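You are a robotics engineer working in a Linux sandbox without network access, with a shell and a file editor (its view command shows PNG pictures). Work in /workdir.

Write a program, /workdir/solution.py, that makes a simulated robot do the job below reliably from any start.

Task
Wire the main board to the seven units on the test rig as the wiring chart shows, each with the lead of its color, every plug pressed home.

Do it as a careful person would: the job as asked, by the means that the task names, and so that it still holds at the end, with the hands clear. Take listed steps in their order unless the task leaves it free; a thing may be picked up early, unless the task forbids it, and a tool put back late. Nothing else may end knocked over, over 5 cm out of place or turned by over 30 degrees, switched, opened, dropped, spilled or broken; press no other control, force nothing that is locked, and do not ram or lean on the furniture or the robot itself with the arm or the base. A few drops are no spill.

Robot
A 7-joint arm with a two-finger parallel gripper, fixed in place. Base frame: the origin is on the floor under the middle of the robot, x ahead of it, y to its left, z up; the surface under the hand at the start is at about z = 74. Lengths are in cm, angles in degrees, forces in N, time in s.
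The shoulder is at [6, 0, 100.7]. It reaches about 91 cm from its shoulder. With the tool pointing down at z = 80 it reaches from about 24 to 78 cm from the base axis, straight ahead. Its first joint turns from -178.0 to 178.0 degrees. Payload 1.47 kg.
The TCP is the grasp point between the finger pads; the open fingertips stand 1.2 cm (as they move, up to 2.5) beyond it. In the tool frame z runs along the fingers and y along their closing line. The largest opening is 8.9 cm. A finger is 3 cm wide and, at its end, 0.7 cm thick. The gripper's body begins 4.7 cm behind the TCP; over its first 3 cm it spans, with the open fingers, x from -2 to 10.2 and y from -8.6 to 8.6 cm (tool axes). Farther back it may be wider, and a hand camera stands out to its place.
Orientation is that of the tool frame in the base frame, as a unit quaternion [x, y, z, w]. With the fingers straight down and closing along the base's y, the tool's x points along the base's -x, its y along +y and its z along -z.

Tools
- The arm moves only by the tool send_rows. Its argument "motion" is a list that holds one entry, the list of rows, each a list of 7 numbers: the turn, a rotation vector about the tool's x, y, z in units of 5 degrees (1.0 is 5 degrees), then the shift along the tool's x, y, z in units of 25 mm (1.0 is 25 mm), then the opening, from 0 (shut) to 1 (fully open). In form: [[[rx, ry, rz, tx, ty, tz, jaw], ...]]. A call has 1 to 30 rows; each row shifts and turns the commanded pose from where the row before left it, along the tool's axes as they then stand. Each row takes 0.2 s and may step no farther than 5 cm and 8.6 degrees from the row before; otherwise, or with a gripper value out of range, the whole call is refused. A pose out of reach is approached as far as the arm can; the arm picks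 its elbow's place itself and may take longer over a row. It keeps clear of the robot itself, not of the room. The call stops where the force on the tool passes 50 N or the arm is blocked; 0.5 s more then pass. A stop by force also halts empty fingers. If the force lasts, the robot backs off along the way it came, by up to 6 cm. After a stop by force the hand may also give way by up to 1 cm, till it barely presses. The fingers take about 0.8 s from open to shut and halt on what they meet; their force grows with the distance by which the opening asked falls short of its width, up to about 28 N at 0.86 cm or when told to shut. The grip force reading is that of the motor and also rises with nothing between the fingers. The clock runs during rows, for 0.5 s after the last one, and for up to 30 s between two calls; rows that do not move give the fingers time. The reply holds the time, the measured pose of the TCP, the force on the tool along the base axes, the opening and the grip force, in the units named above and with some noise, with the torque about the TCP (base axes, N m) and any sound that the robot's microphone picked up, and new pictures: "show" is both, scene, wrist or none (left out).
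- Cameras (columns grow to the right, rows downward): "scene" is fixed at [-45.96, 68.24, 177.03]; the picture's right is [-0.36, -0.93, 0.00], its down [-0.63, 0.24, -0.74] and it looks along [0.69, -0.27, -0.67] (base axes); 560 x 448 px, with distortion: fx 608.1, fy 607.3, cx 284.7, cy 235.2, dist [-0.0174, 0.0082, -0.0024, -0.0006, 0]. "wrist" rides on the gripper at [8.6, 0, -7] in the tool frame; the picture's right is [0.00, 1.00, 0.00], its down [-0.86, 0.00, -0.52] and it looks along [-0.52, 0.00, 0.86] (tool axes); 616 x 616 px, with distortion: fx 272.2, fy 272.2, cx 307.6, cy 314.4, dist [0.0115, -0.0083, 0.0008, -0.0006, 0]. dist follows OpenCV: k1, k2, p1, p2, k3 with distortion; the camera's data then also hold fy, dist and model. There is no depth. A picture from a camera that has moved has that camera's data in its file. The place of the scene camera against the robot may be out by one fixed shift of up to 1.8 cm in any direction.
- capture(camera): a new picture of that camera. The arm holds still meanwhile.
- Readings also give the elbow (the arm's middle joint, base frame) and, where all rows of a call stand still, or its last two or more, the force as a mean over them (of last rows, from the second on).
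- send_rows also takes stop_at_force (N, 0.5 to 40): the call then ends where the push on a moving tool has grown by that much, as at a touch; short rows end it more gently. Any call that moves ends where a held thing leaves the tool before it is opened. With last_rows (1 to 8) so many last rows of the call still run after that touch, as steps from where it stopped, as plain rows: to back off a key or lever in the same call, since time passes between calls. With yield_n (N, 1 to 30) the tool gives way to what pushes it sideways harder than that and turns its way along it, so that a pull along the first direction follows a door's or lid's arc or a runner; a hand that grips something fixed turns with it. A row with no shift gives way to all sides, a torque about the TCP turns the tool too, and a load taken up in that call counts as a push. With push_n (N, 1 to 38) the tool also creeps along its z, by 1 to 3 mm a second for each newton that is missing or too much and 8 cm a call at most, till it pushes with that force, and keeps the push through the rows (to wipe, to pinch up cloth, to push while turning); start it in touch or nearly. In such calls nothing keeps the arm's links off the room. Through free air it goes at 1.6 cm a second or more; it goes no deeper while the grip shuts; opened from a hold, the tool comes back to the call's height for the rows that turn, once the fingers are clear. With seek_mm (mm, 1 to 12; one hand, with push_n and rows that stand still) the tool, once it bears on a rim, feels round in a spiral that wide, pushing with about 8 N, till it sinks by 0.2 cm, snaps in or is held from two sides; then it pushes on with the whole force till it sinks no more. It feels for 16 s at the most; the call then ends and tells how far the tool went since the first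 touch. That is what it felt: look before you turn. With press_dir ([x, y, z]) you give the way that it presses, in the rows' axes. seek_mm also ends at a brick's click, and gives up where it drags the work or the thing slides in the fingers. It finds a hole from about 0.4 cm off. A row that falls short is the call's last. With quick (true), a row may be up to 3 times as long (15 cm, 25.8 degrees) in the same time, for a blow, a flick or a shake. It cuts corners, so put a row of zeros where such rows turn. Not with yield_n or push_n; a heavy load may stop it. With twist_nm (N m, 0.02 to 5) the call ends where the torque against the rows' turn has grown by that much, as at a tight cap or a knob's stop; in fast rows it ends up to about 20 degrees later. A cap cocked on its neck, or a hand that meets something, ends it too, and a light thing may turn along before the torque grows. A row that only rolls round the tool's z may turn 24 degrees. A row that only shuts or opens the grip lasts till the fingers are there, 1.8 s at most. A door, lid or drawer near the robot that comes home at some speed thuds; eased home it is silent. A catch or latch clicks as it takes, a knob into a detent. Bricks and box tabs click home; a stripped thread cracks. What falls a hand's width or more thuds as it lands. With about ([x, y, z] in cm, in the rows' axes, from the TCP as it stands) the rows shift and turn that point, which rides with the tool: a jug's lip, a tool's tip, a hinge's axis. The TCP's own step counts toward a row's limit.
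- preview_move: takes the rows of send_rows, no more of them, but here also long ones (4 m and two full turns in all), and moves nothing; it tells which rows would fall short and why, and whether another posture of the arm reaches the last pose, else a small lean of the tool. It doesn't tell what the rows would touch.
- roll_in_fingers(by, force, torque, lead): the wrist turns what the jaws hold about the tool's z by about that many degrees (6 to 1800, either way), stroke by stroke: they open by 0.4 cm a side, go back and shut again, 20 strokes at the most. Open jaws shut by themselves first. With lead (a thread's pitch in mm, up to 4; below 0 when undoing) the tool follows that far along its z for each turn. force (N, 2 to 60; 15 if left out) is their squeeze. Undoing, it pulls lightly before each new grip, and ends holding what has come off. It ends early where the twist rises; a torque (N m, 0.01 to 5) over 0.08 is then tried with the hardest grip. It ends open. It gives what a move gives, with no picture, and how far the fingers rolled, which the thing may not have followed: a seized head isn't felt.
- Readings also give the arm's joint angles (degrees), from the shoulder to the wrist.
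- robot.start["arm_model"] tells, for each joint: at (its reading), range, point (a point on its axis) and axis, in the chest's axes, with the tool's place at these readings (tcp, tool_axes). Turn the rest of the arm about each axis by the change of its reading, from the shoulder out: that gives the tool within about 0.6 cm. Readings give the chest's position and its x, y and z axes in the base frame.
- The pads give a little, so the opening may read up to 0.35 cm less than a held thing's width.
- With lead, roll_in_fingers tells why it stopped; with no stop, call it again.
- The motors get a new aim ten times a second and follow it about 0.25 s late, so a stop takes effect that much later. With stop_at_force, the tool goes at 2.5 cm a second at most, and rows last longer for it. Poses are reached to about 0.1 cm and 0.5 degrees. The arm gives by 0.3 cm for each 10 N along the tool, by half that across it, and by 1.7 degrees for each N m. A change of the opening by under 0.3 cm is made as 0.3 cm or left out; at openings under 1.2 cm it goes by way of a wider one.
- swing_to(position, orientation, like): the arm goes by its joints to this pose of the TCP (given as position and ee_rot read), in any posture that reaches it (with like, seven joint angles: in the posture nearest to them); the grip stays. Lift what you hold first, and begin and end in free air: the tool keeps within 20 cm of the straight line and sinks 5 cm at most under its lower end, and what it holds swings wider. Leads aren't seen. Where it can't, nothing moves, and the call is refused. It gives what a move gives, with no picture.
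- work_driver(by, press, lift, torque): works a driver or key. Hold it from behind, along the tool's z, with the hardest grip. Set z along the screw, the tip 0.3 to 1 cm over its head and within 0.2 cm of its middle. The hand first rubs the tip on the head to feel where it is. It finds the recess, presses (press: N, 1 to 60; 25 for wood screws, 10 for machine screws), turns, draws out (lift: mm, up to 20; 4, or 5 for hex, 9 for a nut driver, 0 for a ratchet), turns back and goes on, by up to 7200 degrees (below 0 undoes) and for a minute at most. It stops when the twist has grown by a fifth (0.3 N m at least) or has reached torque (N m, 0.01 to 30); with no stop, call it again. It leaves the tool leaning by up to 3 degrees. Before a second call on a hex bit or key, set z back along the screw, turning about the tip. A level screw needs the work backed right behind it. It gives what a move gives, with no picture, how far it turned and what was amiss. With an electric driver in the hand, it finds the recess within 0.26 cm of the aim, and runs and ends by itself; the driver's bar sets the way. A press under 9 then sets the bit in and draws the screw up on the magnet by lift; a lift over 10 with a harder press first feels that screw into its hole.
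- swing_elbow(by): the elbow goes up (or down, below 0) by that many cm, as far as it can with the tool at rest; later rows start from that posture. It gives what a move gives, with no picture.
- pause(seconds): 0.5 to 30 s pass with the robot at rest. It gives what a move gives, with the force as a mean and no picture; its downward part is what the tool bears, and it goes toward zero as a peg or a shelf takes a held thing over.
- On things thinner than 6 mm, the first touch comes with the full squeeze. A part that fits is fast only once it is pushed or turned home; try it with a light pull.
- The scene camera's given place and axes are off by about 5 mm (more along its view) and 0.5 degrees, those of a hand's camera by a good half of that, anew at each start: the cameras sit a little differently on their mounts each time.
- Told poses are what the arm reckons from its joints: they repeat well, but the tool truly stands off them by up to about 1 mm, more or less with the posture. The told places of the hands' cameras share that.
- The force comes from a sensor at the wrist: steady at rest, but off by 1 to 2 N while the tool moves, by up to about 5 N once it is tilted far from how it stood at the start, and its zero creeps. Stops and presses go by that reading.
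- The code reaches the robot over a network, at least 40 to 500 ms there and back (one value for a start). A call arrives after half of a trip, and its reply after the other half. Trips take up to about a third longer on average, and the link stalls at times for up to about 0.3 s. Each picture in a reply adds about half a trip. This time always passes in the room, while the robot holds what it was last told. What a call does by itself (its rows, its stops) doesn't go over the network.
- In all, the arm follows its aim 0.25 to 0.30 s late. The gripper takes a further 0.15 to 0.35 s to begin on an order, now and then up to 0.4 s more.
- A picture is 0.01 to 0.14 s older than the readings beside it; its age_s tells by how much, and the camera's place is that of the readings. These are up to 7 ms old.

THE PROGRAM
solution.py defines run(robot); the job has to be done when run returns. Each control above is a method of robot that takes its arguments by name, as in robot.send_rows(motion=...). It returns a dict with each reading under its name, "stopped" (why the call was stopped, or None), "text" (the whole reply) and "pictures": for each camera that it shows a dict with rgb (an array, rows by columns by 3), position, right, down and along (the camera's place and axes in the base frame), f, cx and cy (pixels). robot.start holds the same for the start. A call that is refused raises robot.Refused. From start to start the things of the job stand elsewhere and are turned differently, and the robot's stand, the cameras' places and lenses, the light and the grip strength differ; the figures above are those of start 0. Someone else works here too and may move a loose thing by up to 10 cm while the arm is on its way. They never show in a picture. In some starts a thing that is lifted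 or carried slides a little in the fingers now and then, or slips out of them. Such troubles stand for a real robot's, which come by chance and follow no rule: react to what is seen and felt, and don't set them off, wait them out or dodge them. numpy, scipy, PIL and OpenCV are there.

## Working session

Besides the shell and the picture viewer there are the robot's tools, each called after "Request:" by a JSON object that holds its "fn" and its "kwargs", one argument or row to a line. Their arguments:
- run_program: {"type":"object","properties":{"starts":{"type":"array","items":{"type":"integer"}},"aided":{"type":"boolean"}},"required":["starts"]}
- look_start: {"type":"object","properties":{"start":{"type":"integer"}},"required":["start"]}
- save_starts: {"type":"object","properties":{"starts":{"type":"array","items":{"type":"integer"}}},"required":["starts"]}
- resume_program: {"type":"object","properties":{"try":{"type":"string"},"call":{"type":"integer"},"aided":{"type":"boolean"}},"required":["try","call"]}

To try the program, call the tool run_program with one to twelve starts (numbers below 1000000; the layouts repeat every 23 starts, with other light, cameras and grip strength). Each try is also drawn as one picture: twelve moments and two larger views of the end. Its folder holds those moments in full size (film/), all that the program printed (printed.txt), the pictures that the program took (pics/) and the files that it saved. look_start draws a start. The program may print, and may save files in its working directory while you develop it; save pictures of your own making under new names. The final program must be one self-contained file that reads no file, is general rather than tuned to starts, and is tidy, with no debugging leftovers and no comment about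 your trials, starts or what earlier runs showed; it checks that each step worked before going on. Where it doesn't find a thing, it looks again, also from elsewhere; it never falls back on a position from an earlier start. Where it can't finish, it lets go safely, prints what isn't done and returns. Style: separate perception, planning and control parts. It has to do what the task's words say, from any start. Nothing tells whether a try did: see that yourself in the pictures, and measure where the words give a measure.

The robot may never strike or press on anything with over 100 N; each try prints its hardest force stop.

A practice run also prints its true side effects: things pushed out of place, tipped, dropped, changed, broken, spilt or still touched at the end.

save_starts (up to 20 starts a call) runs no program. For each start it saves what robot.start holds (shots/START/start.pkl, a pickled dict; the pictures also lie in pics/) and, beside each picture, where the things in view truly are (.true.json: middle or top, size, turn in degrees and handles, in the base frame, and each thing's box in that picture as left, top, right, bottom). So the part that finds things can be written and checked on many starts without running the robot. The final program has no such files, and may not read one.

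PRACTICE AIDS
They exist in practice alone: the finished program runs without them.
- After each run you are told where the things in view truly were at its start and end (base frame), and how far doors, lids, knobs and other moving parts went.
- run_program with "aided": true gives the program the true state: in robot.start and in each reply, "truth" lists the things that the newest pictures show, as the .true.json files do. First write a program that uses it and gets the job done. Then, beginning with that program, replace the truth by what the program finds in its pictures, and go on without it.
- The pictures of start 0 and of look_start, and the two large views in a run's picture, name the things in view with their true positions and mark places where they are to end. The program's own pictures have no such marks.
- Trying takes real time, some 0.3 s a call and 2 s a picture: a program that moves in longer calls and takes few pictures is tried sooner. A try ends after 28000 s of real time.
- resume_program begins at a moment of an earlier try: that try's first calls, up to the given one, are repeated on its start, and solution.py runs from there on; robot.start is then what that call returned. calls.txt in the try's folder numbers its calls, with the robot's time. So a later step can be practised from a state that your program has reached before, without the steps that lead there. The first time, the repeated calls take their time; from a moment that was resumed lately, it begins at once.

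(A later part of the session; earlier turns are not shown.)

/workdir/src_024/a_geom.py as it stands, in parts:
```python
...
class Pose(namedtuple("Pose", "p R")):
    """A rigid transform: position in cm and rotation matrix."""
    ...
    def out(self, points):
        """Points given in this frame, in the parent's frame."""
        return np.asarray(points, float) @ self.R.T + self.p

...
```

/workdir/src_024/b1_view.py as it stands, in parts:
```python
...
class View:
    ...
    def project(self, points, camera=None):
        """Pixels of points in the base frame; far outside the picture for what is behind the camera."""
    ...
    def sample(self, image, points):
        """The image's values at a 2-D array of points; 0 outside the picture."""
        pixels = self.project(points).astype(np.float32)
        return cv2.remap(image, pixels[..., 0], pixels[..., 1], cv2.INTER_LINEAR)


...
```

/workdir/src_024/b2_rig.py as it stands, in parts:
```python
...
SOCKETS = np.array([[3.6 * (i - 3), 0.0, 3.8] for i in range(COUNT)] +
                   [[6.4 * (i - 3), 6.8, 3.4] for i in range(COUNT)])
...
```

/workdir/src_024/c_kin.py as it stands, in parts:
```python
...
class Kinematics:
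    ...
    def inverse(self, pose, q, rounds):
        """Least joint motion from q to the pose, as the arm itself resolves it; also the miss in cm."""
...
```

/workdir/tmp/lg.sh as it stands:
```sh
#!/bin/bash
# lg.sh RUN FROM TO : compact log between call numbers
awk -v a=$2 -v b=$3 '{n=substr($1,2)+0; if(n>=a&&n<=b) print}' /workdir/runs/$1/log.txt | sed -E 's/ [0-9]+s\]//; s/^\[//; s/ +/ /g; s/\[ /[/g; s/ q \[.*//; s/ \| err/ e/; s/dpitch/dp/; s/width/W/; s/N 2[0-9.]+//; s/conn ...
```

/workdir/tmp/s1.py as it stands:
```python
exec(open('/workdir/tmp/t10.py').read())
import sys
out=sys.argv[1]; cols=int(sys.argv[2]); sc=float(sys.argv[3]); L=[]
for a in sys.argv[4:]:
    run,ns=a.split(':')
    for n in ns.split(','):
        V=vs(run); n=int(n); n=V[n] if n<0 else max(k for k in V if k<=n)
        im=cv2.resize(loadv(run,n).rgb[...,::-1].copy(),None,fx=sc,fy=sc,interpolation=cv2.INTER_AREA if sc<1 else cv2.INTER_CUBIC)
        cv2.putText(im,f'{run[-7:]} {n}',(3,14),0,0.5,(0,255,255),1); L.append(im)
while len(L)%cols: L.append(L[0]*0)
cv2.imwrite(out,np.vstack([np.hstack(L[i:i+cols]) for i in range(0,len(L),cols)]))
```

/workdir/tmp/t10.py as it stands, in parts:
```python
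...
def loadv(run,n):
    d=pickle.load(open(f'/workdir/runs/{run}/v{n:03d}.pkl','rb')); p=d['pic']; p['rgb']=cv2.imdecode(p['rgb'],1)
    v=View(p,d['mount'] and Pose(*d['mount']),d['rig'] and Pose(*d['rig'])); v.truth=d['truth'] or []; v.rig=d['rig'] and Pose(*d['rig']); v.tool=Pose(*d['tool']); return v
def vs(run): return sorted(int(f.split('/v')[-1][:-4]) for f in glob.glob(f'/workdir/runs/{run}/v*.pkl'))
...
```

```bash
cd /workdir; python tmp/ev.py $(ls runs | grep ^024) 2>&1 | cut -c1-1100; grep -h " check " runs/024_*/log.txt | cut -c1-260
```

```text
start46 whA:68/0 whB:57/-180 grA:68/0x2 grB:56/-180 puA:68/-180 puB:58/-90 286.yeA!no_way_on 293.yeA!no_pose 310.yeAlay yeA:67/-90 yeB:62/-90 reA:62/-180 463.reB!left_the_tool reB:57/-60 523.blA!no_way_on blA:53/-180 blB:49/-90rr orA:62/-30 orB:68/-90r
start47 whA:68/0 whB:56/-180 grA:68/0 grB:57/-180 puA:67/-180 puB:52/-90 yeA:61/-120 305.yeB!squarely 346.yeBlay yeB:57/-90rrrr reA:68/-180 reB:50/-90 blA:68/-180 blB:63/-90 orA:68/0 orB:56/-90
start48 39.whAlay 56.whAnogrip whA:62/0 whB:62/-90x2rrr grA:68/0 190.grBnogrip 199.grBlay 209.grBnogrip 217.grBlay 228.grBnogrip 237.grBlay 248.grBnogrip 256.grBlay 267.grBnogrip 276.grBlay 277.grB!left_the_tool 285.grBnogrip 294.grBlay 305.grBnogrip 314.grBlay 323.grBnogrip 332.grBlay 343.grBnogrip 351.grBlay 356.grBOVER 368.P5 368.lay 369.POP grA:68/-90r 431.grBnogrip 440.grBlay 450.grBnogrip 459.grBlay 470.grBnogrip 479.grBlay 490.grBnogrip 499.grBlay puA:68/-180 puB:63/-90x2rr yeA:50/-60 yeB:62/-90 reA:68/-180 reB:65/-90 blA:68/-180x2r 813.blB!squarely 828.blB!in_the_way 845.blBlay 845.blB!no_way_on blB:66/-90r orA:68/0 orB:55/-90r
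start49 whA:56/0x2 whB:54/-180r grA:68/0 grB:57/-180r puA:68/-180x4 puB:60/-90r yeA:68/-60 yeB:63/-90 reA:68/-180 reB:64/-90r blA:68/-180 blB:49/-90 orA:62/0 orB:68/-90
start50 whA:50/0 65.whBnogrip 71.whBlay 87.whB!in_the_way 94.whBnogrip 100.whBlay 109.whBnogrip 115.whBlay 133.whB!squarely 140.whBnogrip 146.whBlay 155.whBnogrip 161.whBlay 179.whB!squarely 186.whBnogrip 192.whBlay 197.whBOVER 209.P4 209.lay 210.POP whA:62/-90 259.whBnogrip 268.whBlay 283.whB!in_the_way whB:53/-90 322.whBSHORT 322.whB!short 336.grAlay grA:68/0 394.grBnogrip 400.grBlay 411.grBnogrip 421.grB!squarely grB:53/-90 puA:68/-180 puB:59/-90 yeA:68/-120r yeB:62/-90r reA:68/-180 reB:52/-90 orA:56/0 orB:63/-90 blA:68/-180 blB:50/-90
start51 whA:62/0 67.whBnogrip 73.whBlay 83.whBnogrip 89.whBlay 100.whBnogrip 109.whBlay 119.whBnogrip 125.whBlay 134.whBnogrip 140.whBlay 150.whBnogrip 156.whBlay 165.whBnogrip 171.whBlay 180.whBnogrip 186.whBlay 196.whBnogrip 205.whBlay 210.whBOVER 220.P4 220.lay 221.POP whA:68/0 271.whBnogrip 277.whBlay 287.whBnogrip 293.whBlay 304.whBnogrip 313.whBlay 323.whBnogrip 329.whBlay grA:68/0 380.grBnogrip 388.grBlay 398.grBnogrip 406.grBlay 416.grBnogrip 425.grBlay 434.grBnogrip 440.grBlay 449.grBnogrip 455.grBlay 465.grBnogrip 471.grBlay 480.grBnogrip 486.grBlay 495.grBnogrip 501.grBlay 511.grBnogrip 520.grBlay 525.grBOVER 535.P5 535.lay 536.POP grA:68/0 586.grBnogrip 594.grBlay 605.grBnogrip 611.grBlay 620.grBnogrip 629.grBlay 638.grBnogrip 644.grBlay puA:68/-180 puB:60/-90 yeA:62/-90 yeB:62/-90 reA:68/-180 reB:66/-90r blA:68/-180 blB:54/-90rr orA:68/0 orB:60/-90
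start52 23.whA!not_where 52.whAnone 52.whA!not_where 85.whAnone 85.whA!not_where grA:68/0 216.grBnogrip 222.grBlay 233.grBnogrip 239.grBlay 249.grBnogrip 258.grBlay 268.grBnogrip 274.grBlay 284.grBnogrip 293.grBlay 302.grBnogrip 308.grBlay 319.grBnogrip 327.grBlay 336.grBnogrip 342.grBlay 353.grBnogrip 362.grBlay 367.grBOVER 378.P5 378.lay 379.POP grA:68/0 433.grBnogrip 439.grBlay 450.grBnogrip 456.grBlay 466.grBnogrip 467.grB!SETBACK_take_the_arm 476.grBnogrip 485.grBlay puA:68/-180 puB:58/-90 575.yeAlay yeA:68/0 yeB:54/-120r 671.reAlay reA:68/-180 reB:63/-90r blA:68/-180 blB:54/-90r 862.orAlay orA:68/0 orB:65/-90x3 972.orBHOOK 1010.whAnone 1010.whA!not_where 1035.whAnone 1035.whA!not_where 1086.whAnone 1086.whA!not_where 1111.whAnone 1111.whA!not_where 1136.whAnone 1136.whA!not_where
start53 whA:62/0 whB:54/-180 115.grAlay grA:56/0 grB:61/-90rr 221.puAlay puA:68/-180 puB:58/-90 yeA:68/-90 yeB:61/-90 reA:68/-180 reB:54/-90rr blA:68/-180 blB:49/-90 586.orA!no_way_on orA:53/0 orB:65/-90
start54 30.whA!in_the_way whA:59/0 whB:55/-180r 125.grAlay grA:68/0 grB:57/-180 puA:68/-180 puB:60/-90r yeA:62/-60 yeB:61/-90 reA:68/-180 reB:55/-90r blA:68/-180 blB:51/-90 540.blBHOOK orA:68/0 orB:65/-90 622.orBHOOK
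start55 32.whAlay whA:68/0 whB:54/-180 grA:68/0x2 grB:55/-180 216.puA!SETBACK_connect_boar puA:65/-180r puB:58/-90 yeA:62/-120 yeB:60/-90r 386.yeBHOOK 421.reA!left_the_tool reA:53/-180 471.reBpv reB:52/-60r blA:68/-150x2r blB:53/-90x3 orA:68/0 orB:59/-90
start56 whA:50/0x11 whB:53/-180 grA:50/0 grB:55/-180 272.puAlay puA:68/-180 328.puBnogrip 334.puBlay 345.puBnogrip 354.puBlay 374.puB!SETBACK_connect_othe puB:64/0 yeA:62/-120r yeB:62/-90 reA:68/-180x2r reB:56/-60r 601.blAlay blA:68/-180 blB:57/-90 orA:68/0 orB:63/-90
start57 27.whAlay whA:68/0 87.whBnogrip 93.whBlay 108.whB!in_the_way whB:53/-90x3 193.grAlay 221.grA!squarely grA:59/0 284.grBnone 334.grB!cannot_be_taken 352.grBnone 400.grB!cannot_be_taken 424.grBnone 471.grBOVER 482.P5 482.lay 483.POP 492.grApv grA:68/0 549.grBnone 594.grBpv 608.grBnone 608.grB!cannot_be_taken 626.grBnone 679.grB!cannot_be_taken 703.grBnone 755.grBOVER 766.P5 766.lay 767.POP grA:68/0 831.grBnone 876.grBpv 886.grBnone 886.grB!cannot_be_taken 906.grBnone 958.grB!cannot_be_taken 982.grBnone 1034.grBOVER 1045.P5 1045.lay 1046.POP 1055.grApv grA:68/0 1112.grBnone 1155.grB!cannot_be_taken 1167.puAlay puA:68/-180 puB:53/-90
[709 1357s] check blJ 0.8(0.1) blU 0.8(0.0) reJ 0.9(0.0) reU 0.7(0.0) puJ 0.9(0.0) puU 0.7(0.1) yeJ 0.8(0.0) yeU 0.4(0.0) whJ 0.5(0.0) whU 0.2(0.0) grJ 0.8 grU 0.8 orJ 0.9 orU 0.8 | out []
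[646 1182s] check blJ 0.9(0.0) blU 0.8(0.0) reJ 0.9(0.0) reU 0.7(0.0) puJ 0.8(0.1) puU 0.6(0.0) yeJ 0.7(0.0) yeU 0.4(0.0) whJ 0.4(0.1) whU 0.4(0.0) grJ 0.8 grU 0.8 orJ 0.8 orU 0.7 | out []
[984 1815s] check blJ 0.8(0.0) blU 0.6(0.0) reJ 0.7(0.0) reU 0.5(0.0) puJ 0.7(0.0) puU 0.6(0.0) yeJ 0.8(0.0) yeU 0.4(0.0) whJ 0.3(0.1) whU 0.4(0.1) grJ 0.5 orJ 0.8 orU 0.5 | out [13]
[618 1221s] check blJ 0.9(0.0) blU 0.6(0.0) reJ 0.9(0.0) reU 0.5(0.0) puJ 0.9(0.0) puU 0.6(0.1) yeJ 0.9(0.0) yeU 0.5(0.0) whJ 0.5(0.1) whU 0.5(0.0) grJ 0.7 grU 0.8 orJ 0.6 orU 0.6 | out []
[887 1714s] check blJ 0.9(0.0) blU 0.8(0.0) reJ 0.9(0.0) reU 0.6(0.0) puJ 0.8(0.1) puU 0.6(0.1) yeJ 0.9(0.0) yeU 0.3(0.0) whJ 0.5(0.1) whU 0.4(0.0) grJ 0.8 grU 0.6 orJ 0.9 orU 0.7 | out []
[1068 2174s] check blJ 0.8(0.0) blU 0.8(0.0) reJ 0.9(0.0) reU 0.7(0.0) puJ 0.7(0.0) puU 0.5(0.1) yeJ 0.5(0.0) yeU 0.3(0.0) whJ 0.3(0.0) grJ 0.8 orJ 0.9 orU 0.6 | out [9, 13]
[684 1280s] check blJ 0.8(0.0) blU 0.8(0.0) reJ 0.9(0.0) reU 0.5(0.2) puJ 0.9(0.0) puU 0.7(0.1) yeJ 0.9(0.0) yeU 0.4(0.0) whJ 0.5(0.0) whU 0.5(0.0) grJ 0.8 grU 0.7 orJ 0.9 orU 0.8 | out []
[642 1212s] check blJ 0.8(0.0) blU 0.8(0.0) reJ 0.8(0.0) reU 0.6(0.0) puJ 0.8(0.0) puU 0.4(0.1) yeJ 0.8(0.0) yeU 0.2(0.0) whJ 0.4(0.1) whU 0.2(0.0) grJ 0.7 grU 0.7 orJ 0.8 orU 0.4 | out []
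[722 1348s] check blJ 0.8(0.0) blU 0.7(0.0) reJ 0.8(0.0) reU 0.6(0.0) puJ 0.8(0.1) puU 0.6(0.1) yeJ 0.7(0.0) yeU 0.4(0.0) whJ 0.4(0.3) whU 0.4(0.1) grJ 0.7 grU 0.7 orJ 0.8 orU 0.7 | out []
[794 1507s] check blJ 0.8(0.0) blU 0.7(0.0) reJ 0.8(0.0) reU 0.5(0.0) puJ 0.8(0.1) puU 0.7(0.0) yeJ 0.8(0.0) yeU 0.5(0.0) whJ 0.4(0.0) whU 0.4(0.0) grJ 0.8 grU 0.8 orJ 0.8 orU 0.5 | out []
```

```bash
cd /workdir; tmp/lg.sh 024_start51 20 130 150 | grep -v press; echo; tmp/lg.sh 024_start48 160 230 150| grep -v press; echo;  tmp/lg.sh 024_start52 15 225 150| grep -v press; echo; tmp/lg.sh 024_start57 220 480 150| grep -v press
```

```text
21 scan (-36, 6) blue:(-39,-15)(-39,13) white:(-28,18)(-27,-11) green:(-44,11)(-49,-17) orange:(-35,-10)(-33,18)
21 == board white
26 inspect white [-27.6 17.7 0.6] [90. -0. 0.] h 0.0 e [0. 0.1 0.13] dp 0
34 grasped lean 62 w 1.8 open 3.4 tipx -0.39 W 1.8  e [0. 0.07 0.11] dp 0
39 carried side 0 w 1.8 e [0.08 0.05 0.07] dp -1
56 HOME off [0.06 -0.09 -0.07]
61 == other_end white
67 inspect white [-12.8 -13.1 0.8] [-108. 14. -0.] h 0.0 e [0. -0.09 -0.12] dp 0
67 no grip
73 grasped lean 20 w 1.8 open 3.4 tipx -0.88 W 1.8  e [0.01 -0.11 -0.09] dp 0
73 == lay_down white
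75 carried side 243 w 1.8 e [-0.11 -0. -0.08] dp 0
78 == other_end white
83 inspect white [-3.5 -13.9 0.7] [-63. 8. 0.] h 0.0 e [0.02 -0.19 -0.07] dp 0
83 no grip
89 grasped lean 20 w 1.8 open 3.4 tipx -0.45 W 1.8  e [0.03 -0.17 -0.02] dp 0
89 == lay_down white
91 carried side -63 w 1.8 e [-0.08 0. 0.1 ] dp 0
94 == other_end white
100 inspect white [9.9 -13.8 0.7] [-22. 6. 0.] h 0.0 e [-0. -0.15 0.12] dp 0
100 no grip
109 grasped lean 20 w 1.8 open 3.4 tipx -0.66 W 1.8  e [-0. -0.15 0.12] dp 0
109 == lay_down white
111 carried side 243 w 1.8 e [0.06 -0.02 0.17] dp 0
114 == other_end white
119 inspect white [-3.6 -14.2 0.7] [-68. 8. -0.] h 0.0 e [-0.06 -0.11 -0.03] dp -1
119 no grip
125 grasped lean 20 w 1.8 open 3.4 tipx -0.37 W 1.8  e [-0.06 -0.04 -0.02] dp -1
125 == lay_down white
127 carried side -63 w 1.8 e [-0. -0.06 -0.04] dp 0
130 == other_end white

164 carried side 0 w 1.8 
180 HOME off [0.01 -0.05 -0.01]
184 == other_end green
190 inspect green [-8.8 -12.3 0.9] [-108. 17. -0.] h 0.0 
190 no grip
199 grasped lean 20 w 1.8 open 3.4 tipx -0.97 W 1.8  
199 == lay_down green
201 carried side 243 w 1.8 
204 == other_end green
209 inspect green [0.2 -14. 0.7] [-66. 7. 0.] h 0.0 
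209 no grip
217 grasped lean 20 w 1.8 open 3.4 tipx -0.42 W 1.85  
217 == lay_down green
219 carried side -63 w 1.8 
222 == other_end green
228 inspect green [13.6 -13.9 0.5] [-25. -0. 0.] h 0.0 
228 no grip

16 scan (-36, 6) blue:(-46,-6)(-40,22) white:(-29,13c) green:(-35,22)(-42,-6) orange:(-28,24c)(-35,-4c)
16 == board white
20 inspect white [-28.7 12.9 1.2] [93. -11. 174.] h 0.3 e [0.62 0.22 0.04] dp 11
23 SETBACK grasp the white plug is not where it was w 3.44
28 scan (-36, 6) blue:(-40,22)(-46,-6) white:(-29,13) green:(-35,22)(-42,-6) orange:(-28,24c)(-35,-4c)
28 == board white
30 scan (-36, 6) blue:(-46,-6)(-40,22) green:(-35,22)(-42,-6) orange:(-28,24c)(-35,-4c)
34 scan (0, -10) yellow:(33,20c)(25,-8c)
36 scan (-44, 24) blue:(-40,22)(-46,-6) orange:(-28,24c)(-35,-4c)b1.0
40 scan (-48, -8) blue:(-40,22)(-46,-6) white:(-29,13c) green:(-35,22c)(-42,-6) orange:(-28,24c)(-35,-4c)
52 inspect white NONE [-29. 13. 1.]
52 SETBACK board the white plug is not where it was w 4.44
57 scan (-36, 6) blue:(-46,-6)(-40,22) green:(-35,22)(-42,-6) orange:(-28,24c)(-35,-4c)
57 == board white
61 scan (0, -10) yellow:(32,19c)(25,-8c)
66 scan (-36, 6) blue:(-46,-6)(-40,22) white:(-29,13c) green:(-35,22)(-42,-6) orange:(-28,24c)(-35,-4c)
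73 swing [-61. 49. 37. 84. -67. -31. -15.] off 49.0 None
85 inspect white NONE [-29. 13. 1.]
85 SETBACK board the white plug is not where it was w 5.44
87 == board white
90 scan (-36, 6) blue:(-40,22)(-46,-6) white:(-29,13c) green:(-35,22)(-42,-6) orange:(-28,24c)(-35,-4c)
93 scan (0, -10) yellow:(33,20c)(25,-8c) white:(-29,13c)(-25,-15)
99 inspect white [-24.6 -15.4 0.6] [-80. -0. 0.] h 0.0 e [0. -0.04 -0.08] dp 0
102 SETBACK grasp the white plug is not where it was w 3.44
109 scan (-36, 6) blue:(-40,22)(-46,-6) white:(-29,13)(-25,-15) green:(-35,22)(-42,-6) orange:(-28,24c)(-35,-4c)
109 == board white
111 scan (-36, 6) blue:(-46,-6)(-40,22) green:(-35,22)(-42,-6) orange:(-28,24c)(-35,-4c)
113 scan (0, -10) yellow:(33,20c)(26,-8)
116 scan (-48, -8) blue:(-40,22)(-46,-6) white:(-24,-15) green:(-42,-6)(-35,22c) orange:(-28,24c)(-35,-4c)
128 inspect white [-24.5 -15.4 1.1] [-83. -9. 159.] h 0.0 e [0.41 0.16 -0.19] dp 9
133 SETBACK grasp the white plug is not where it was w 3.44
140 scan (-36, 6) blue:(-40,22)(-46,-6) white:(-29,13c)(-24,-15) green:(-35,22)(-42,-6) orange:(-28,24c)(-35,-4c)
140 == board white
142 scan (-36, 6) blue:(-46,-6)(-40,22) white:(-29,13c) green:(-35,22)(-42,-6) orange:(-28,24c)(-35,-4c)
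145 scan (0, -10) yellow:(33,20c)(26,-8)
155 inspect white [-28.9 12.9 0.6] [96. -0. 0.] h 0.0 e [0. 0.06 0.17] dp 0
161 SETBACK grasp the white plug is not where it was w 3.44
166 scan (-36, 6) blue:(-46,-6)(-40,22) white:(-29,13c) green:(-35,22)(-42,-6) orange:(-28,24c)(-35,-4c)
166 == board green
174 inspect green [-35.1 21.5 0.6] [75. -0. 0.] h 0.0 
186 grasped lean 68 w 1.8 open 3.4 tipx -0.56 W 1.84  
191 carried side 0 w 1.84 
207 HOME off [-0. -0.1 -0.04]
211 == other_end green
216 inspect green [-9. -12.7 0.8] [-105. 12. -0.] h 0.0 
216 no grip
222 grasped lean 20 w 1.8 open 3.4 tipx -0.86 W 1.8  
222 == lay_down green
224 carried side 243 w 1.8 

221 SETBACK grasp the fingers did not close squarely on the green plug w 1.81
224 == board green
226 scan (0, -10) yellow:(27,-18)(32,11) green:(-13,-14)(15,-12)
235 inspect green [15. -12.3 0.5] [2. -0. 0.] h 0.0 
241 grasped lean 59 w 1.8 open 3.4 tipx -0.45 W 1.81  
245 carried side 0 w 1.81 
262 HOME off [0.17 -0. 0.11]
267 == other_end green
284 inspect green NONE [-7. -13. 1.]
301 inspect green NONE [19. -13. 1.]
319 inspect green NONE [-2. 3. 3.]
334 inspect green NONE [16. 3. 3.]
334 SETBACK other_end the free green plug cannot be taken w 2.59
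336 == other_end green
352 inspect green NONE [-7. -13. 1.]
369 inspect green NONE [19. -13. 1.]
386 inspect green NONE [-2. 3. 3.]
400 inspect green NONE [16. 3. 3.]
400 SETBACK other_end the free green plug cannot be taken w 2.59
402 == other_end green
424 inspect green NONE [-7. -13. 1.]
443 inspect green NONE [19. -13. 1.]
459 inspect green NONE [-2. 3. 3.]
471 inspect green NONE [16. 3. 3.]
471 == start_over green
```

```bash
cd /workdir; python tmp/s1.py tmp/a.png 4 0.62 024_start52:16,19,20,23,99,102,155,161; python tmp/s1.py tmp/b.png 4 0.62 024_start57:245,271,273,277,284,305,319,334; tmp/lg.sh 024_start55 330 400 200
```

```text
342 press 1.12/0 0.91/3 0.82/5 0.73/11 0.60/13 0.55/14 0.50/17 0.43/19 0.06/16snap 0.05/18 0.04/24
342 HOME off [0.06 0.02 -0.1 ]
347 == other_end yellow
352 inspect yellow [15.2 -8.2 1.2] [-85. 25. 97.] h 0.0 e [0.17 0.07 -0.17] dp 2
361 grasped lean 60 w 1.4 open 3.0 tipx -0.43 W 1.44  e [-0.08 -0.06 -0.17] dp 2
363 carried side -90 w 1.4 e [-0.16 0.05 -0.02] dp -5
383 press 1.09/0 0.91/3 0.83/4 0.73/7 0.71/10 0.65/13 0.62/16 0.60/20 0.56/22 0.29/18r-4 -0.09/16snap -0.09/20 -0.11/24
383 HOME off [-0.07 0.04 0.03]
386 HOOK [-0.1 1.4 11.7] [3.19 3.11 -7.33] [0.35 0.5 -2.8 ]
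388 HOOK [-0.1 -0.8 10.1] [0.56 0.64 0. ] [0.21 1.91 -1.5 ]
390 HOOK [-0.1 -0.4 10.7] [3.65 3.54 -8.37] [-0. 1.13 -1.9 ]
392 HOOK [-1.2 0.1 10. ] [2.08 -2.04 0. ] [1.48 1.49 -1.6 ]
394 HOOK [-0.4 -0.4 10.7] [3.59 3.49 -8.3 ] [0.21 1.49 -2.4 ]
396 HOOK [2.7 0.2 10.1] [-0.46 0.64 0.14] [-0.57 0.85 -0.3 ]
398 HOOK [1.9 -0.6 11.5] [3.38 3.3 -7.57] [0.21 0.78 -2. ]
400 HOOK [3.5 0.3 10.1] [-1.58 1.71 0. ] [-2.19 0.63 -0.3 ]
```

View /workdir/tmp/a.png

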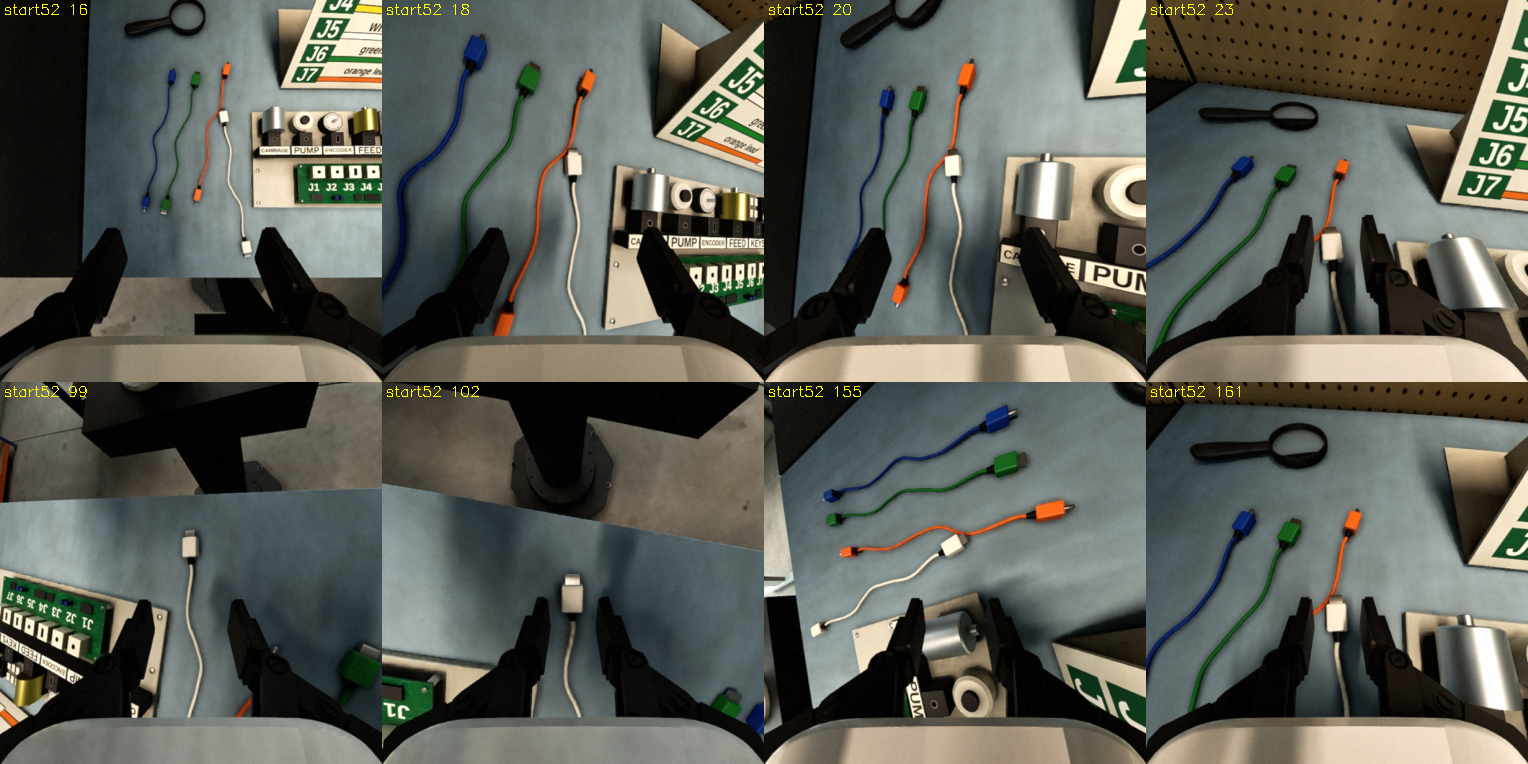

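View /workdir/tmp/b.png

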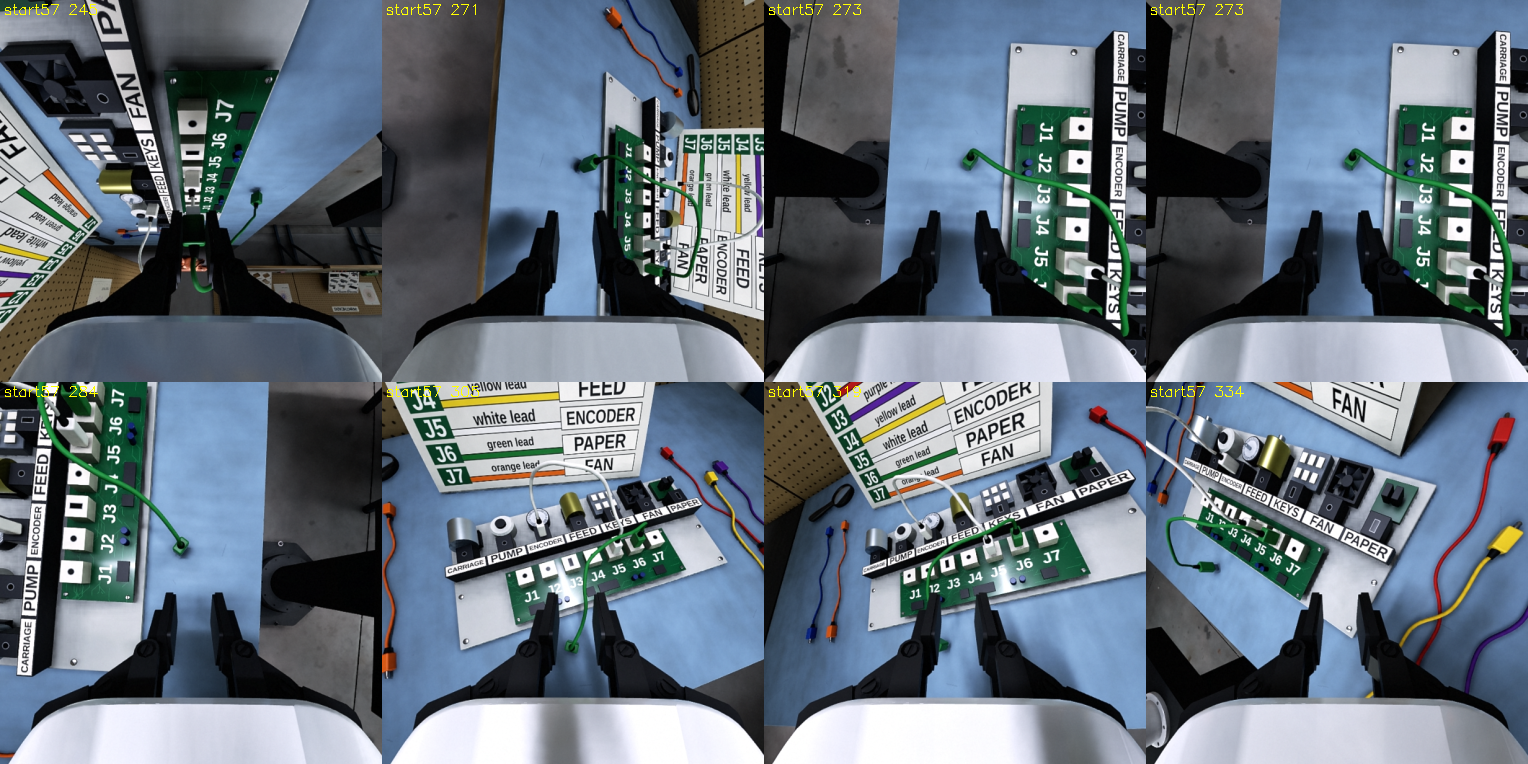

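```bash
cd /workdir; ls shots | wc -l; cat src/b3_chart.py | sed -n 1,83p; cat > tmp/t95.py <<'E'
exec(open('/workdir/tmp/t10.py').read())
import re,sys,colorsys
def hs(c): h,s,v=colorsys.rgb_to_hsv(*c); return f'{h*360:3.0f}/{s:.2f}'
for f in sorted(glob.glob('/workdir/runs/02[124]_start*/log.txt')):
    run=f.split('/')[-2]; V=vs(run); v=loadv(run,V[4]); rig,mount=v.rig,Pose(v.told.inverse().out(v.camera.p),v.told.R.T@v.camera.R)
    top=loadv(run,V[0]); top.camera=top.told@mount
    P=rig.out([[s+np.array([x,y,0]) for x in (-0.9,0.9) for y in (-0.9,0,0.9)] for s in SOCKETS[:7]])
    w=np.median(top.sample(np.float32(top.rgb),P).reshape(-1,3),0)
    P=rig.out([[[u,vv,0] for u in np.arange(-15,15,2.)] for vv in (-8,-8.5)]); b=np.median(top.sample(np.float32(top.rgb),P).reshape(-1,3),0)
    C=[]
    for n in V[4:40]:
        v=loadv(run,n)
        for t in v.truth:
            if t['name']=='white plug' and t['centre'][2]<75.2 and np.linalg.norm(v.camera.p-t['centre'])<26:
                p=v.project(np.array(t['centre'])).round().astype(int)
                if 5<p[0]<610 and 5<p[1]<400:
                    c=np.median(v.rgb[p[1]-2:p[1]+3,p[0]-2:p[0]+3].reshape(-1,3),0)
                    if c.max()>60: C.append(c)
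    C=np.array(C)
    r=lambda c:np.log(c[...,2]/c[...,0])
    print(run[:3],run[9:],'socket',w.round(),hs(w),f'br {r(w):.2f} g {np.log(w[1]**2/w[0]/w[2]):.2f} bench br {r(b):.2f} | plug br',np.percentile(r(C),[0,50,100]).round(2) if len(C) else '',f'g {np.median(np.log(C[:,1]**2/C[:,0]/C[:,2])):.2f}' if len(C) else '')
E
python tmp/t95.py
```

```text
12


# ---------------------------------------------------------------- perception: the wiring chart

# The chart's frame: origin in the middle of its lower edge, x to the right, y up its face.
CHART_ROWS = 24.4 - 3.64 * np.arange(COUNT)


def standardised(image):
    image = image.astype(np.float32) - image.mean()
    return image / (np.linalg.norm(image) + 1e-6)


def chart_pattern(xs, ys):
    """How white the chart is where, leaving aside what its rows say."""
    x, y = np.meshgrid(xs, ys)
    rise = (y[..., None] - CHART_ROWS)
    pattern = np.where((abs(x) < 21) & (y > 0) & (y < 30), 1.0, 0.3)
    for left, right, middle, half, shade in ((-19.7, -14.1, 0, 1.5, 0.25), (-14.1, 5, -0.75, 0.5, 0.3),
                                             (-9, 0, 0.7, 0.6, 0.7), (8, 16.5, 0, 0.9, 0.6)):
        pattern[(x > left) & (x < right) & (abs(rise - middle).min(axis=2) < half)] = shade
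    pattern[(abs(x + 0.9) < 18.3) & (abs(y - 28.2) < 1.2)] = 0.55
    return cv2.GaussianBlur(pattern.astype(np.float32), (0, 0), 1.0)


def locate_chart(view, rig):
    """The chart's frame behind the rig, and how well it matches."""
    def frame(x):
        return rig @ Pose(np.r_[x[:2], 0], turn(UP, x[2]) @ turn([1, 0, 0], 60))

    pitch, reach = 0.33, 18.0
    xs, ys = np.arange(-23, 23, pitch), np.arange(-1, 32, pitch)
    pattern = chart_pattern(xs, ys)
    whiteness = cv2.GaussianBlur(view.rgb.min(axis=2).astype(np.float32), (0, 0), 2.0)
    found = []
    for depth, yaw in itertools.product(np.arange(14, 36, 1.0), np.arange(-24, 25, 3.0)):
        flat = view.sample(whiteness, grid(frame([0, depth, yaw]), np.arange(xs[0] - reach, xs[-1] + reach, pitch), ys))
        place, score = peak(cv2.matchTemplate(flat, pattern, cv2.TM_CCOEFF_NORMED))
        found.append((score, np.r_[([0, depth, 0] + (place[0] * pitch - reach) * level(yaw))[:2], yaw]))

    def misses(x):
        return (standardised(view.sample(whiteness, grid(frame(x), xs, ys))) - standardised(pattern)).ravel()

    def slopes(x):
        return np.column_stack([misses(x + step) - misses(x - step) for step in 0.1 * np.eye(3)]) / 0.2

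    best = least_squares(misses, max(found, key=lambda item: item[0])[1], slopes, max_nfev=30)
    return frame(best.x), 1 - best.cost


def word(view, frame, half_width, half_height):
    """The word printed round the frame's origin, cut to its ink and brought to one size."""
    patch = view.sample(grey(view), grid(frame, np.linspace(-half_width, half_width, 240),
                                         np.linspace(half_height, -half_height, 56)))
    ink = 1 - patch / (cv2.dilate(patch, np.ones((56, 25), np.uint8)) + 1)
    ink /= np.percentile(ink, 97) + 1e-3
    cols = np.flatnonzero(ink[18:38].max(axis=0) > 0.6)
    inked = ink[:, 60:180].mean(axis=1) > 0.2
    rows = np.flatnonzero(inked & (np.cumsum(~inked) == np.cumsum(~inked)[28]))
    if len(cols) < 20 or len(rows) < 8:
        return np.zeros((16, 96), np.float32)
    cut = cv2.resize(ink[rows[0]:rows[-1] + 1, cols[0]:cols[-1] + 1], (96, 16), interpolation=cv2.INTER_AREA)
    return standardised(cv2.GaussianBlur(cut, (0, 0), 1.2))


def read_chart(chart_view, chart, rig_view, rig):
    """For each board socket its lead's colour and its unit's place in the row, and how sure that is."""
    names = list(HUES) + ["white"]
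    shares = np.zeros((COUNT, len(names)))
    for row, y in enumerate(CHART_ROWS):
        bar = chart_view.sample(chart_view.rgb.astype(np.float32) / 255,
                                grid(chart, np.linspace(-12, 3, 40), y - 0.75 + np.linspace(-0.15, 0.15, 3)))
        hsv = cv2.cvtColor(bar, cv2.COLOR_RGB2HSV)
        shares[row] = [hue_mask(hsv, low - 4, high + 4, 0.35).mean() for low, high, *_ in HUES.values()] + \
                      [(hsv[..., 1] < 0.25).mean()]
    charted = [word(chart_view, chart @ Pose(np.array([12.2, y, 0]), np.eye(3)), 6.7, 1.2) for y in CHART_ROWS]
    labels = [word(rig_view, rig @ Pose(place - [0, 2.35, 0], np.eye(3)), 2.92, 0.68) for place in SOCKETS[COUNT:]]
    alike = np.array([[(first * second).sum() for second in labels] for first in charted])
    rows, colours = linear_sum_assignment(-shares)
    units = linear_sum_assignment(-alike)[1]
    rivals = np.where(np.eye(COUNT, dtype=bool)[units], -1, alike).max(axis=1)
    return ([(names[colour], int(place)) for colour, place in zip(colours, units)],
            min(shares[rows, colours].min() / 2, np.sort(alike[rows, units] - rivals)[1]))
021 0 socket [228. 233. 224.]  90/0.04 br -0.02 g 0.06 bench br 0.40 | plug br [-0.04  0.    0.01] g 0.05
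021 1 socket [247. 242. 226.]  45/0.08 br -0.09 g 0.04 bench br 0.32 | plug br [-0.07 -0.06 -0.05] g 0.03
021 10 socket [254. 254. 255.] 249/0.00 br 0.00 g -0.00 bench br 0.25 | plug br [-0.05 -0.03 -0.  ] g 0.04
021 11 socket [254. 245. 229.]  39/0.10 br -0.10 g 0.03 bench br 0.21 | plug br [-0.13 -0.1  -0.1 ] g 0.02
021 2 socket [231. 240. 237.] 159/0.04 br 0.02 g 0.05 bench br 0.39 | plug br [0.03 0.04 0.04] g 0.05
021 3 socket [229. 235. 232.] 151/0.02 br 0.01 g 0.04 bench br 0.48 | plug br [0.03 0.03 0.05] g 0.02
021 4 socket [254. 255. 246.]  66/0.04 br -0.03 g 0.04 bench br 0.33 | plug br [-0.03 -0.01  0.  ] g 0.06
021 5 socket [254. 254. 246.]  57/0.03 br -0.03 g 0.03 bench br 0.40 | plug br [-0.04 -0.04 -0.02] g 0.00
021 6 socket [229. 237. 236.] 176/0.03 br 0.03 g 0.03 bench br 0.49 | plug br [0.05 0.06 0.06] g 0.03
021 7 socket [245. 241. 228.]  47/0.07 br -0.07 g 0.04 bench br 0.32 | plug br [-0.07 -0.03 -0.02] g 0.02
021 8 socket [237. 239. 227.]  68/0.05 br -0.05 g 0.06 bench br 0.40 | plug br [-0.02 -0.02 -0.01] g 0.04
021 9 socket [231. 231. 221.]  60/0.04 br -0.05 g 0.05 bench br 0.44 | plug br [-0.03 -0.01 -0.  ] g 0.03
022 23 socket [243. 234. 222.]  34/0.09 br -0.09 g 0.01 bench br 0.38 | plug br [-0.07 -0.06 -0.02] g 0.01
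022 24 socket [212. 211. 204.]  50/0.04 br -0.04 g 0.03 bench br 0.47 | plug br [-0.01 -0.01  0.01] g 0.02
022 25 socket [255. 254. 242.]  55/0.05 br -0.05 g 0.04 bench br 0.18 | plug br [-0.14 -0.08 -0.04] g 0.04
022 26 socket [254. 254. 244.]  62/0.04 br -0.04 g 0.04 bench br 0.31 | plug br [-0.08 -0.    0.  ] g 0.00
022 27 socket [229. 235. 242.] 213/0.05 br 0.05 g -0.01 bench br 0.58 | plug br [0.06 0.09 0.11] g -0.01
022 28 socket [210. 206. 191.]  46/0.09 br -0.10 g 0.05 bench br 0.35 | plug br [-0.12 -0.05 -0.04] g 0.04
022 29 socket [255. 255. 254.]  32/0.00 br -0.00 g 0.00 bench br 0.37 | plug br [-0.05 -0.03 -0.  ] g 0.02
022 30 socket [246. 234. 210.]  40/0.15 br -0.16 g 0.06 bench br 0.19 | plug br [-0.2  -0.14 -0.09] g 0.05
022 31 socket [245. 242. 234.]  44/0.04 br -0.04 g 0.02 bench br 0.43 | plug br [-0.02 -0.02 -0.01] g 0.02
022 32 socket [209. 217. 210.] 125/0.04 br 0.00 g 0.07 bench br 0.43 | plug br [0.01 0.03 0.04] g 0.05
022 33 socket [222. 224. 221.]  90/0.02 br -0.01 g 0.02 bench br 0.49 | plug br [0.02 0.03 0.04] g 0.01
022 34 socket [255. 255. 254.]  69/0.00 br -0.00 g 0.00 bench br 0.42 | plug br [0.01 0.01 0.02] g 0.01
024 46 socket [207. 199. 184.]  39/0.11 br -0.12 g 0.04 bench br 0.33 | plug br [-0.13 -0.06 -0.05] g 0.02
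024 47 socket [237. 238. 236.]  86/0.01 br -0.01 g 0.01 bench br 0.41 | plug br [0.01 0.02 0.02] g 0.00
024 48 socket [254. 255. 253.]  69/0.01 br -0.00 g 0.01 bench br 0.28 | plug br [-0.05 -0.01  0.  ] g 0.02
024 49 socket [199. 190. 179.]  33/0.10 br -0.11 g 0.01 bench br 0.39 | plug br [-0.1  -0.07 -0.06] g -0.01
024 50 socket [255. 254. 251.]  53/0.02 br -0.02 g 0.01 bench br 0.42 | plug br [-0.05 -0.02  0.  ] g -0.01
024 51 socket [218. 212. 199.]  40/0.09 br -0.09 g 0.03 bench br 0.34 | plug br [-0.08 -0.06 -0.05] g 0.02
024 52 socket [255. 254. 251.]  58/0.02 br -0.02 g 0.01 bench br 0.04 | plug br [-0.26 -0.18 -0.1 ] g 0.05
024 53 socket [202. 208. 211.] 200/0.04 br 0.04 g 0.01 bench br 0.55 | plug br [0.05 0.08 0.1 ] g 0.00
024 54 socket [248. 244. 233.]  44/0.06 br -0.06 g 0.03 bench br 0.36 | plug br [-0.05 -0.04 -0.03] g 0.02
024 55 socket [228. 226. 219.]  52/0.04 br -0.04 g 0.03 bench br 0.37 | plug br [-0.04 -0.02 -0.  ] g 0.01
024 56 socket [254. 255. 251.]  71/0.02 br -0.01 g 0.02 bench br 0.44 | plug br [0.01 0.01 0.02] g 0.02
024 57 socket [246. 242. 245.] 310/0.02 br -0.00 g -0.03 bench br 0.50 | plug br [0.   0.03 0.08] g -0.03
```

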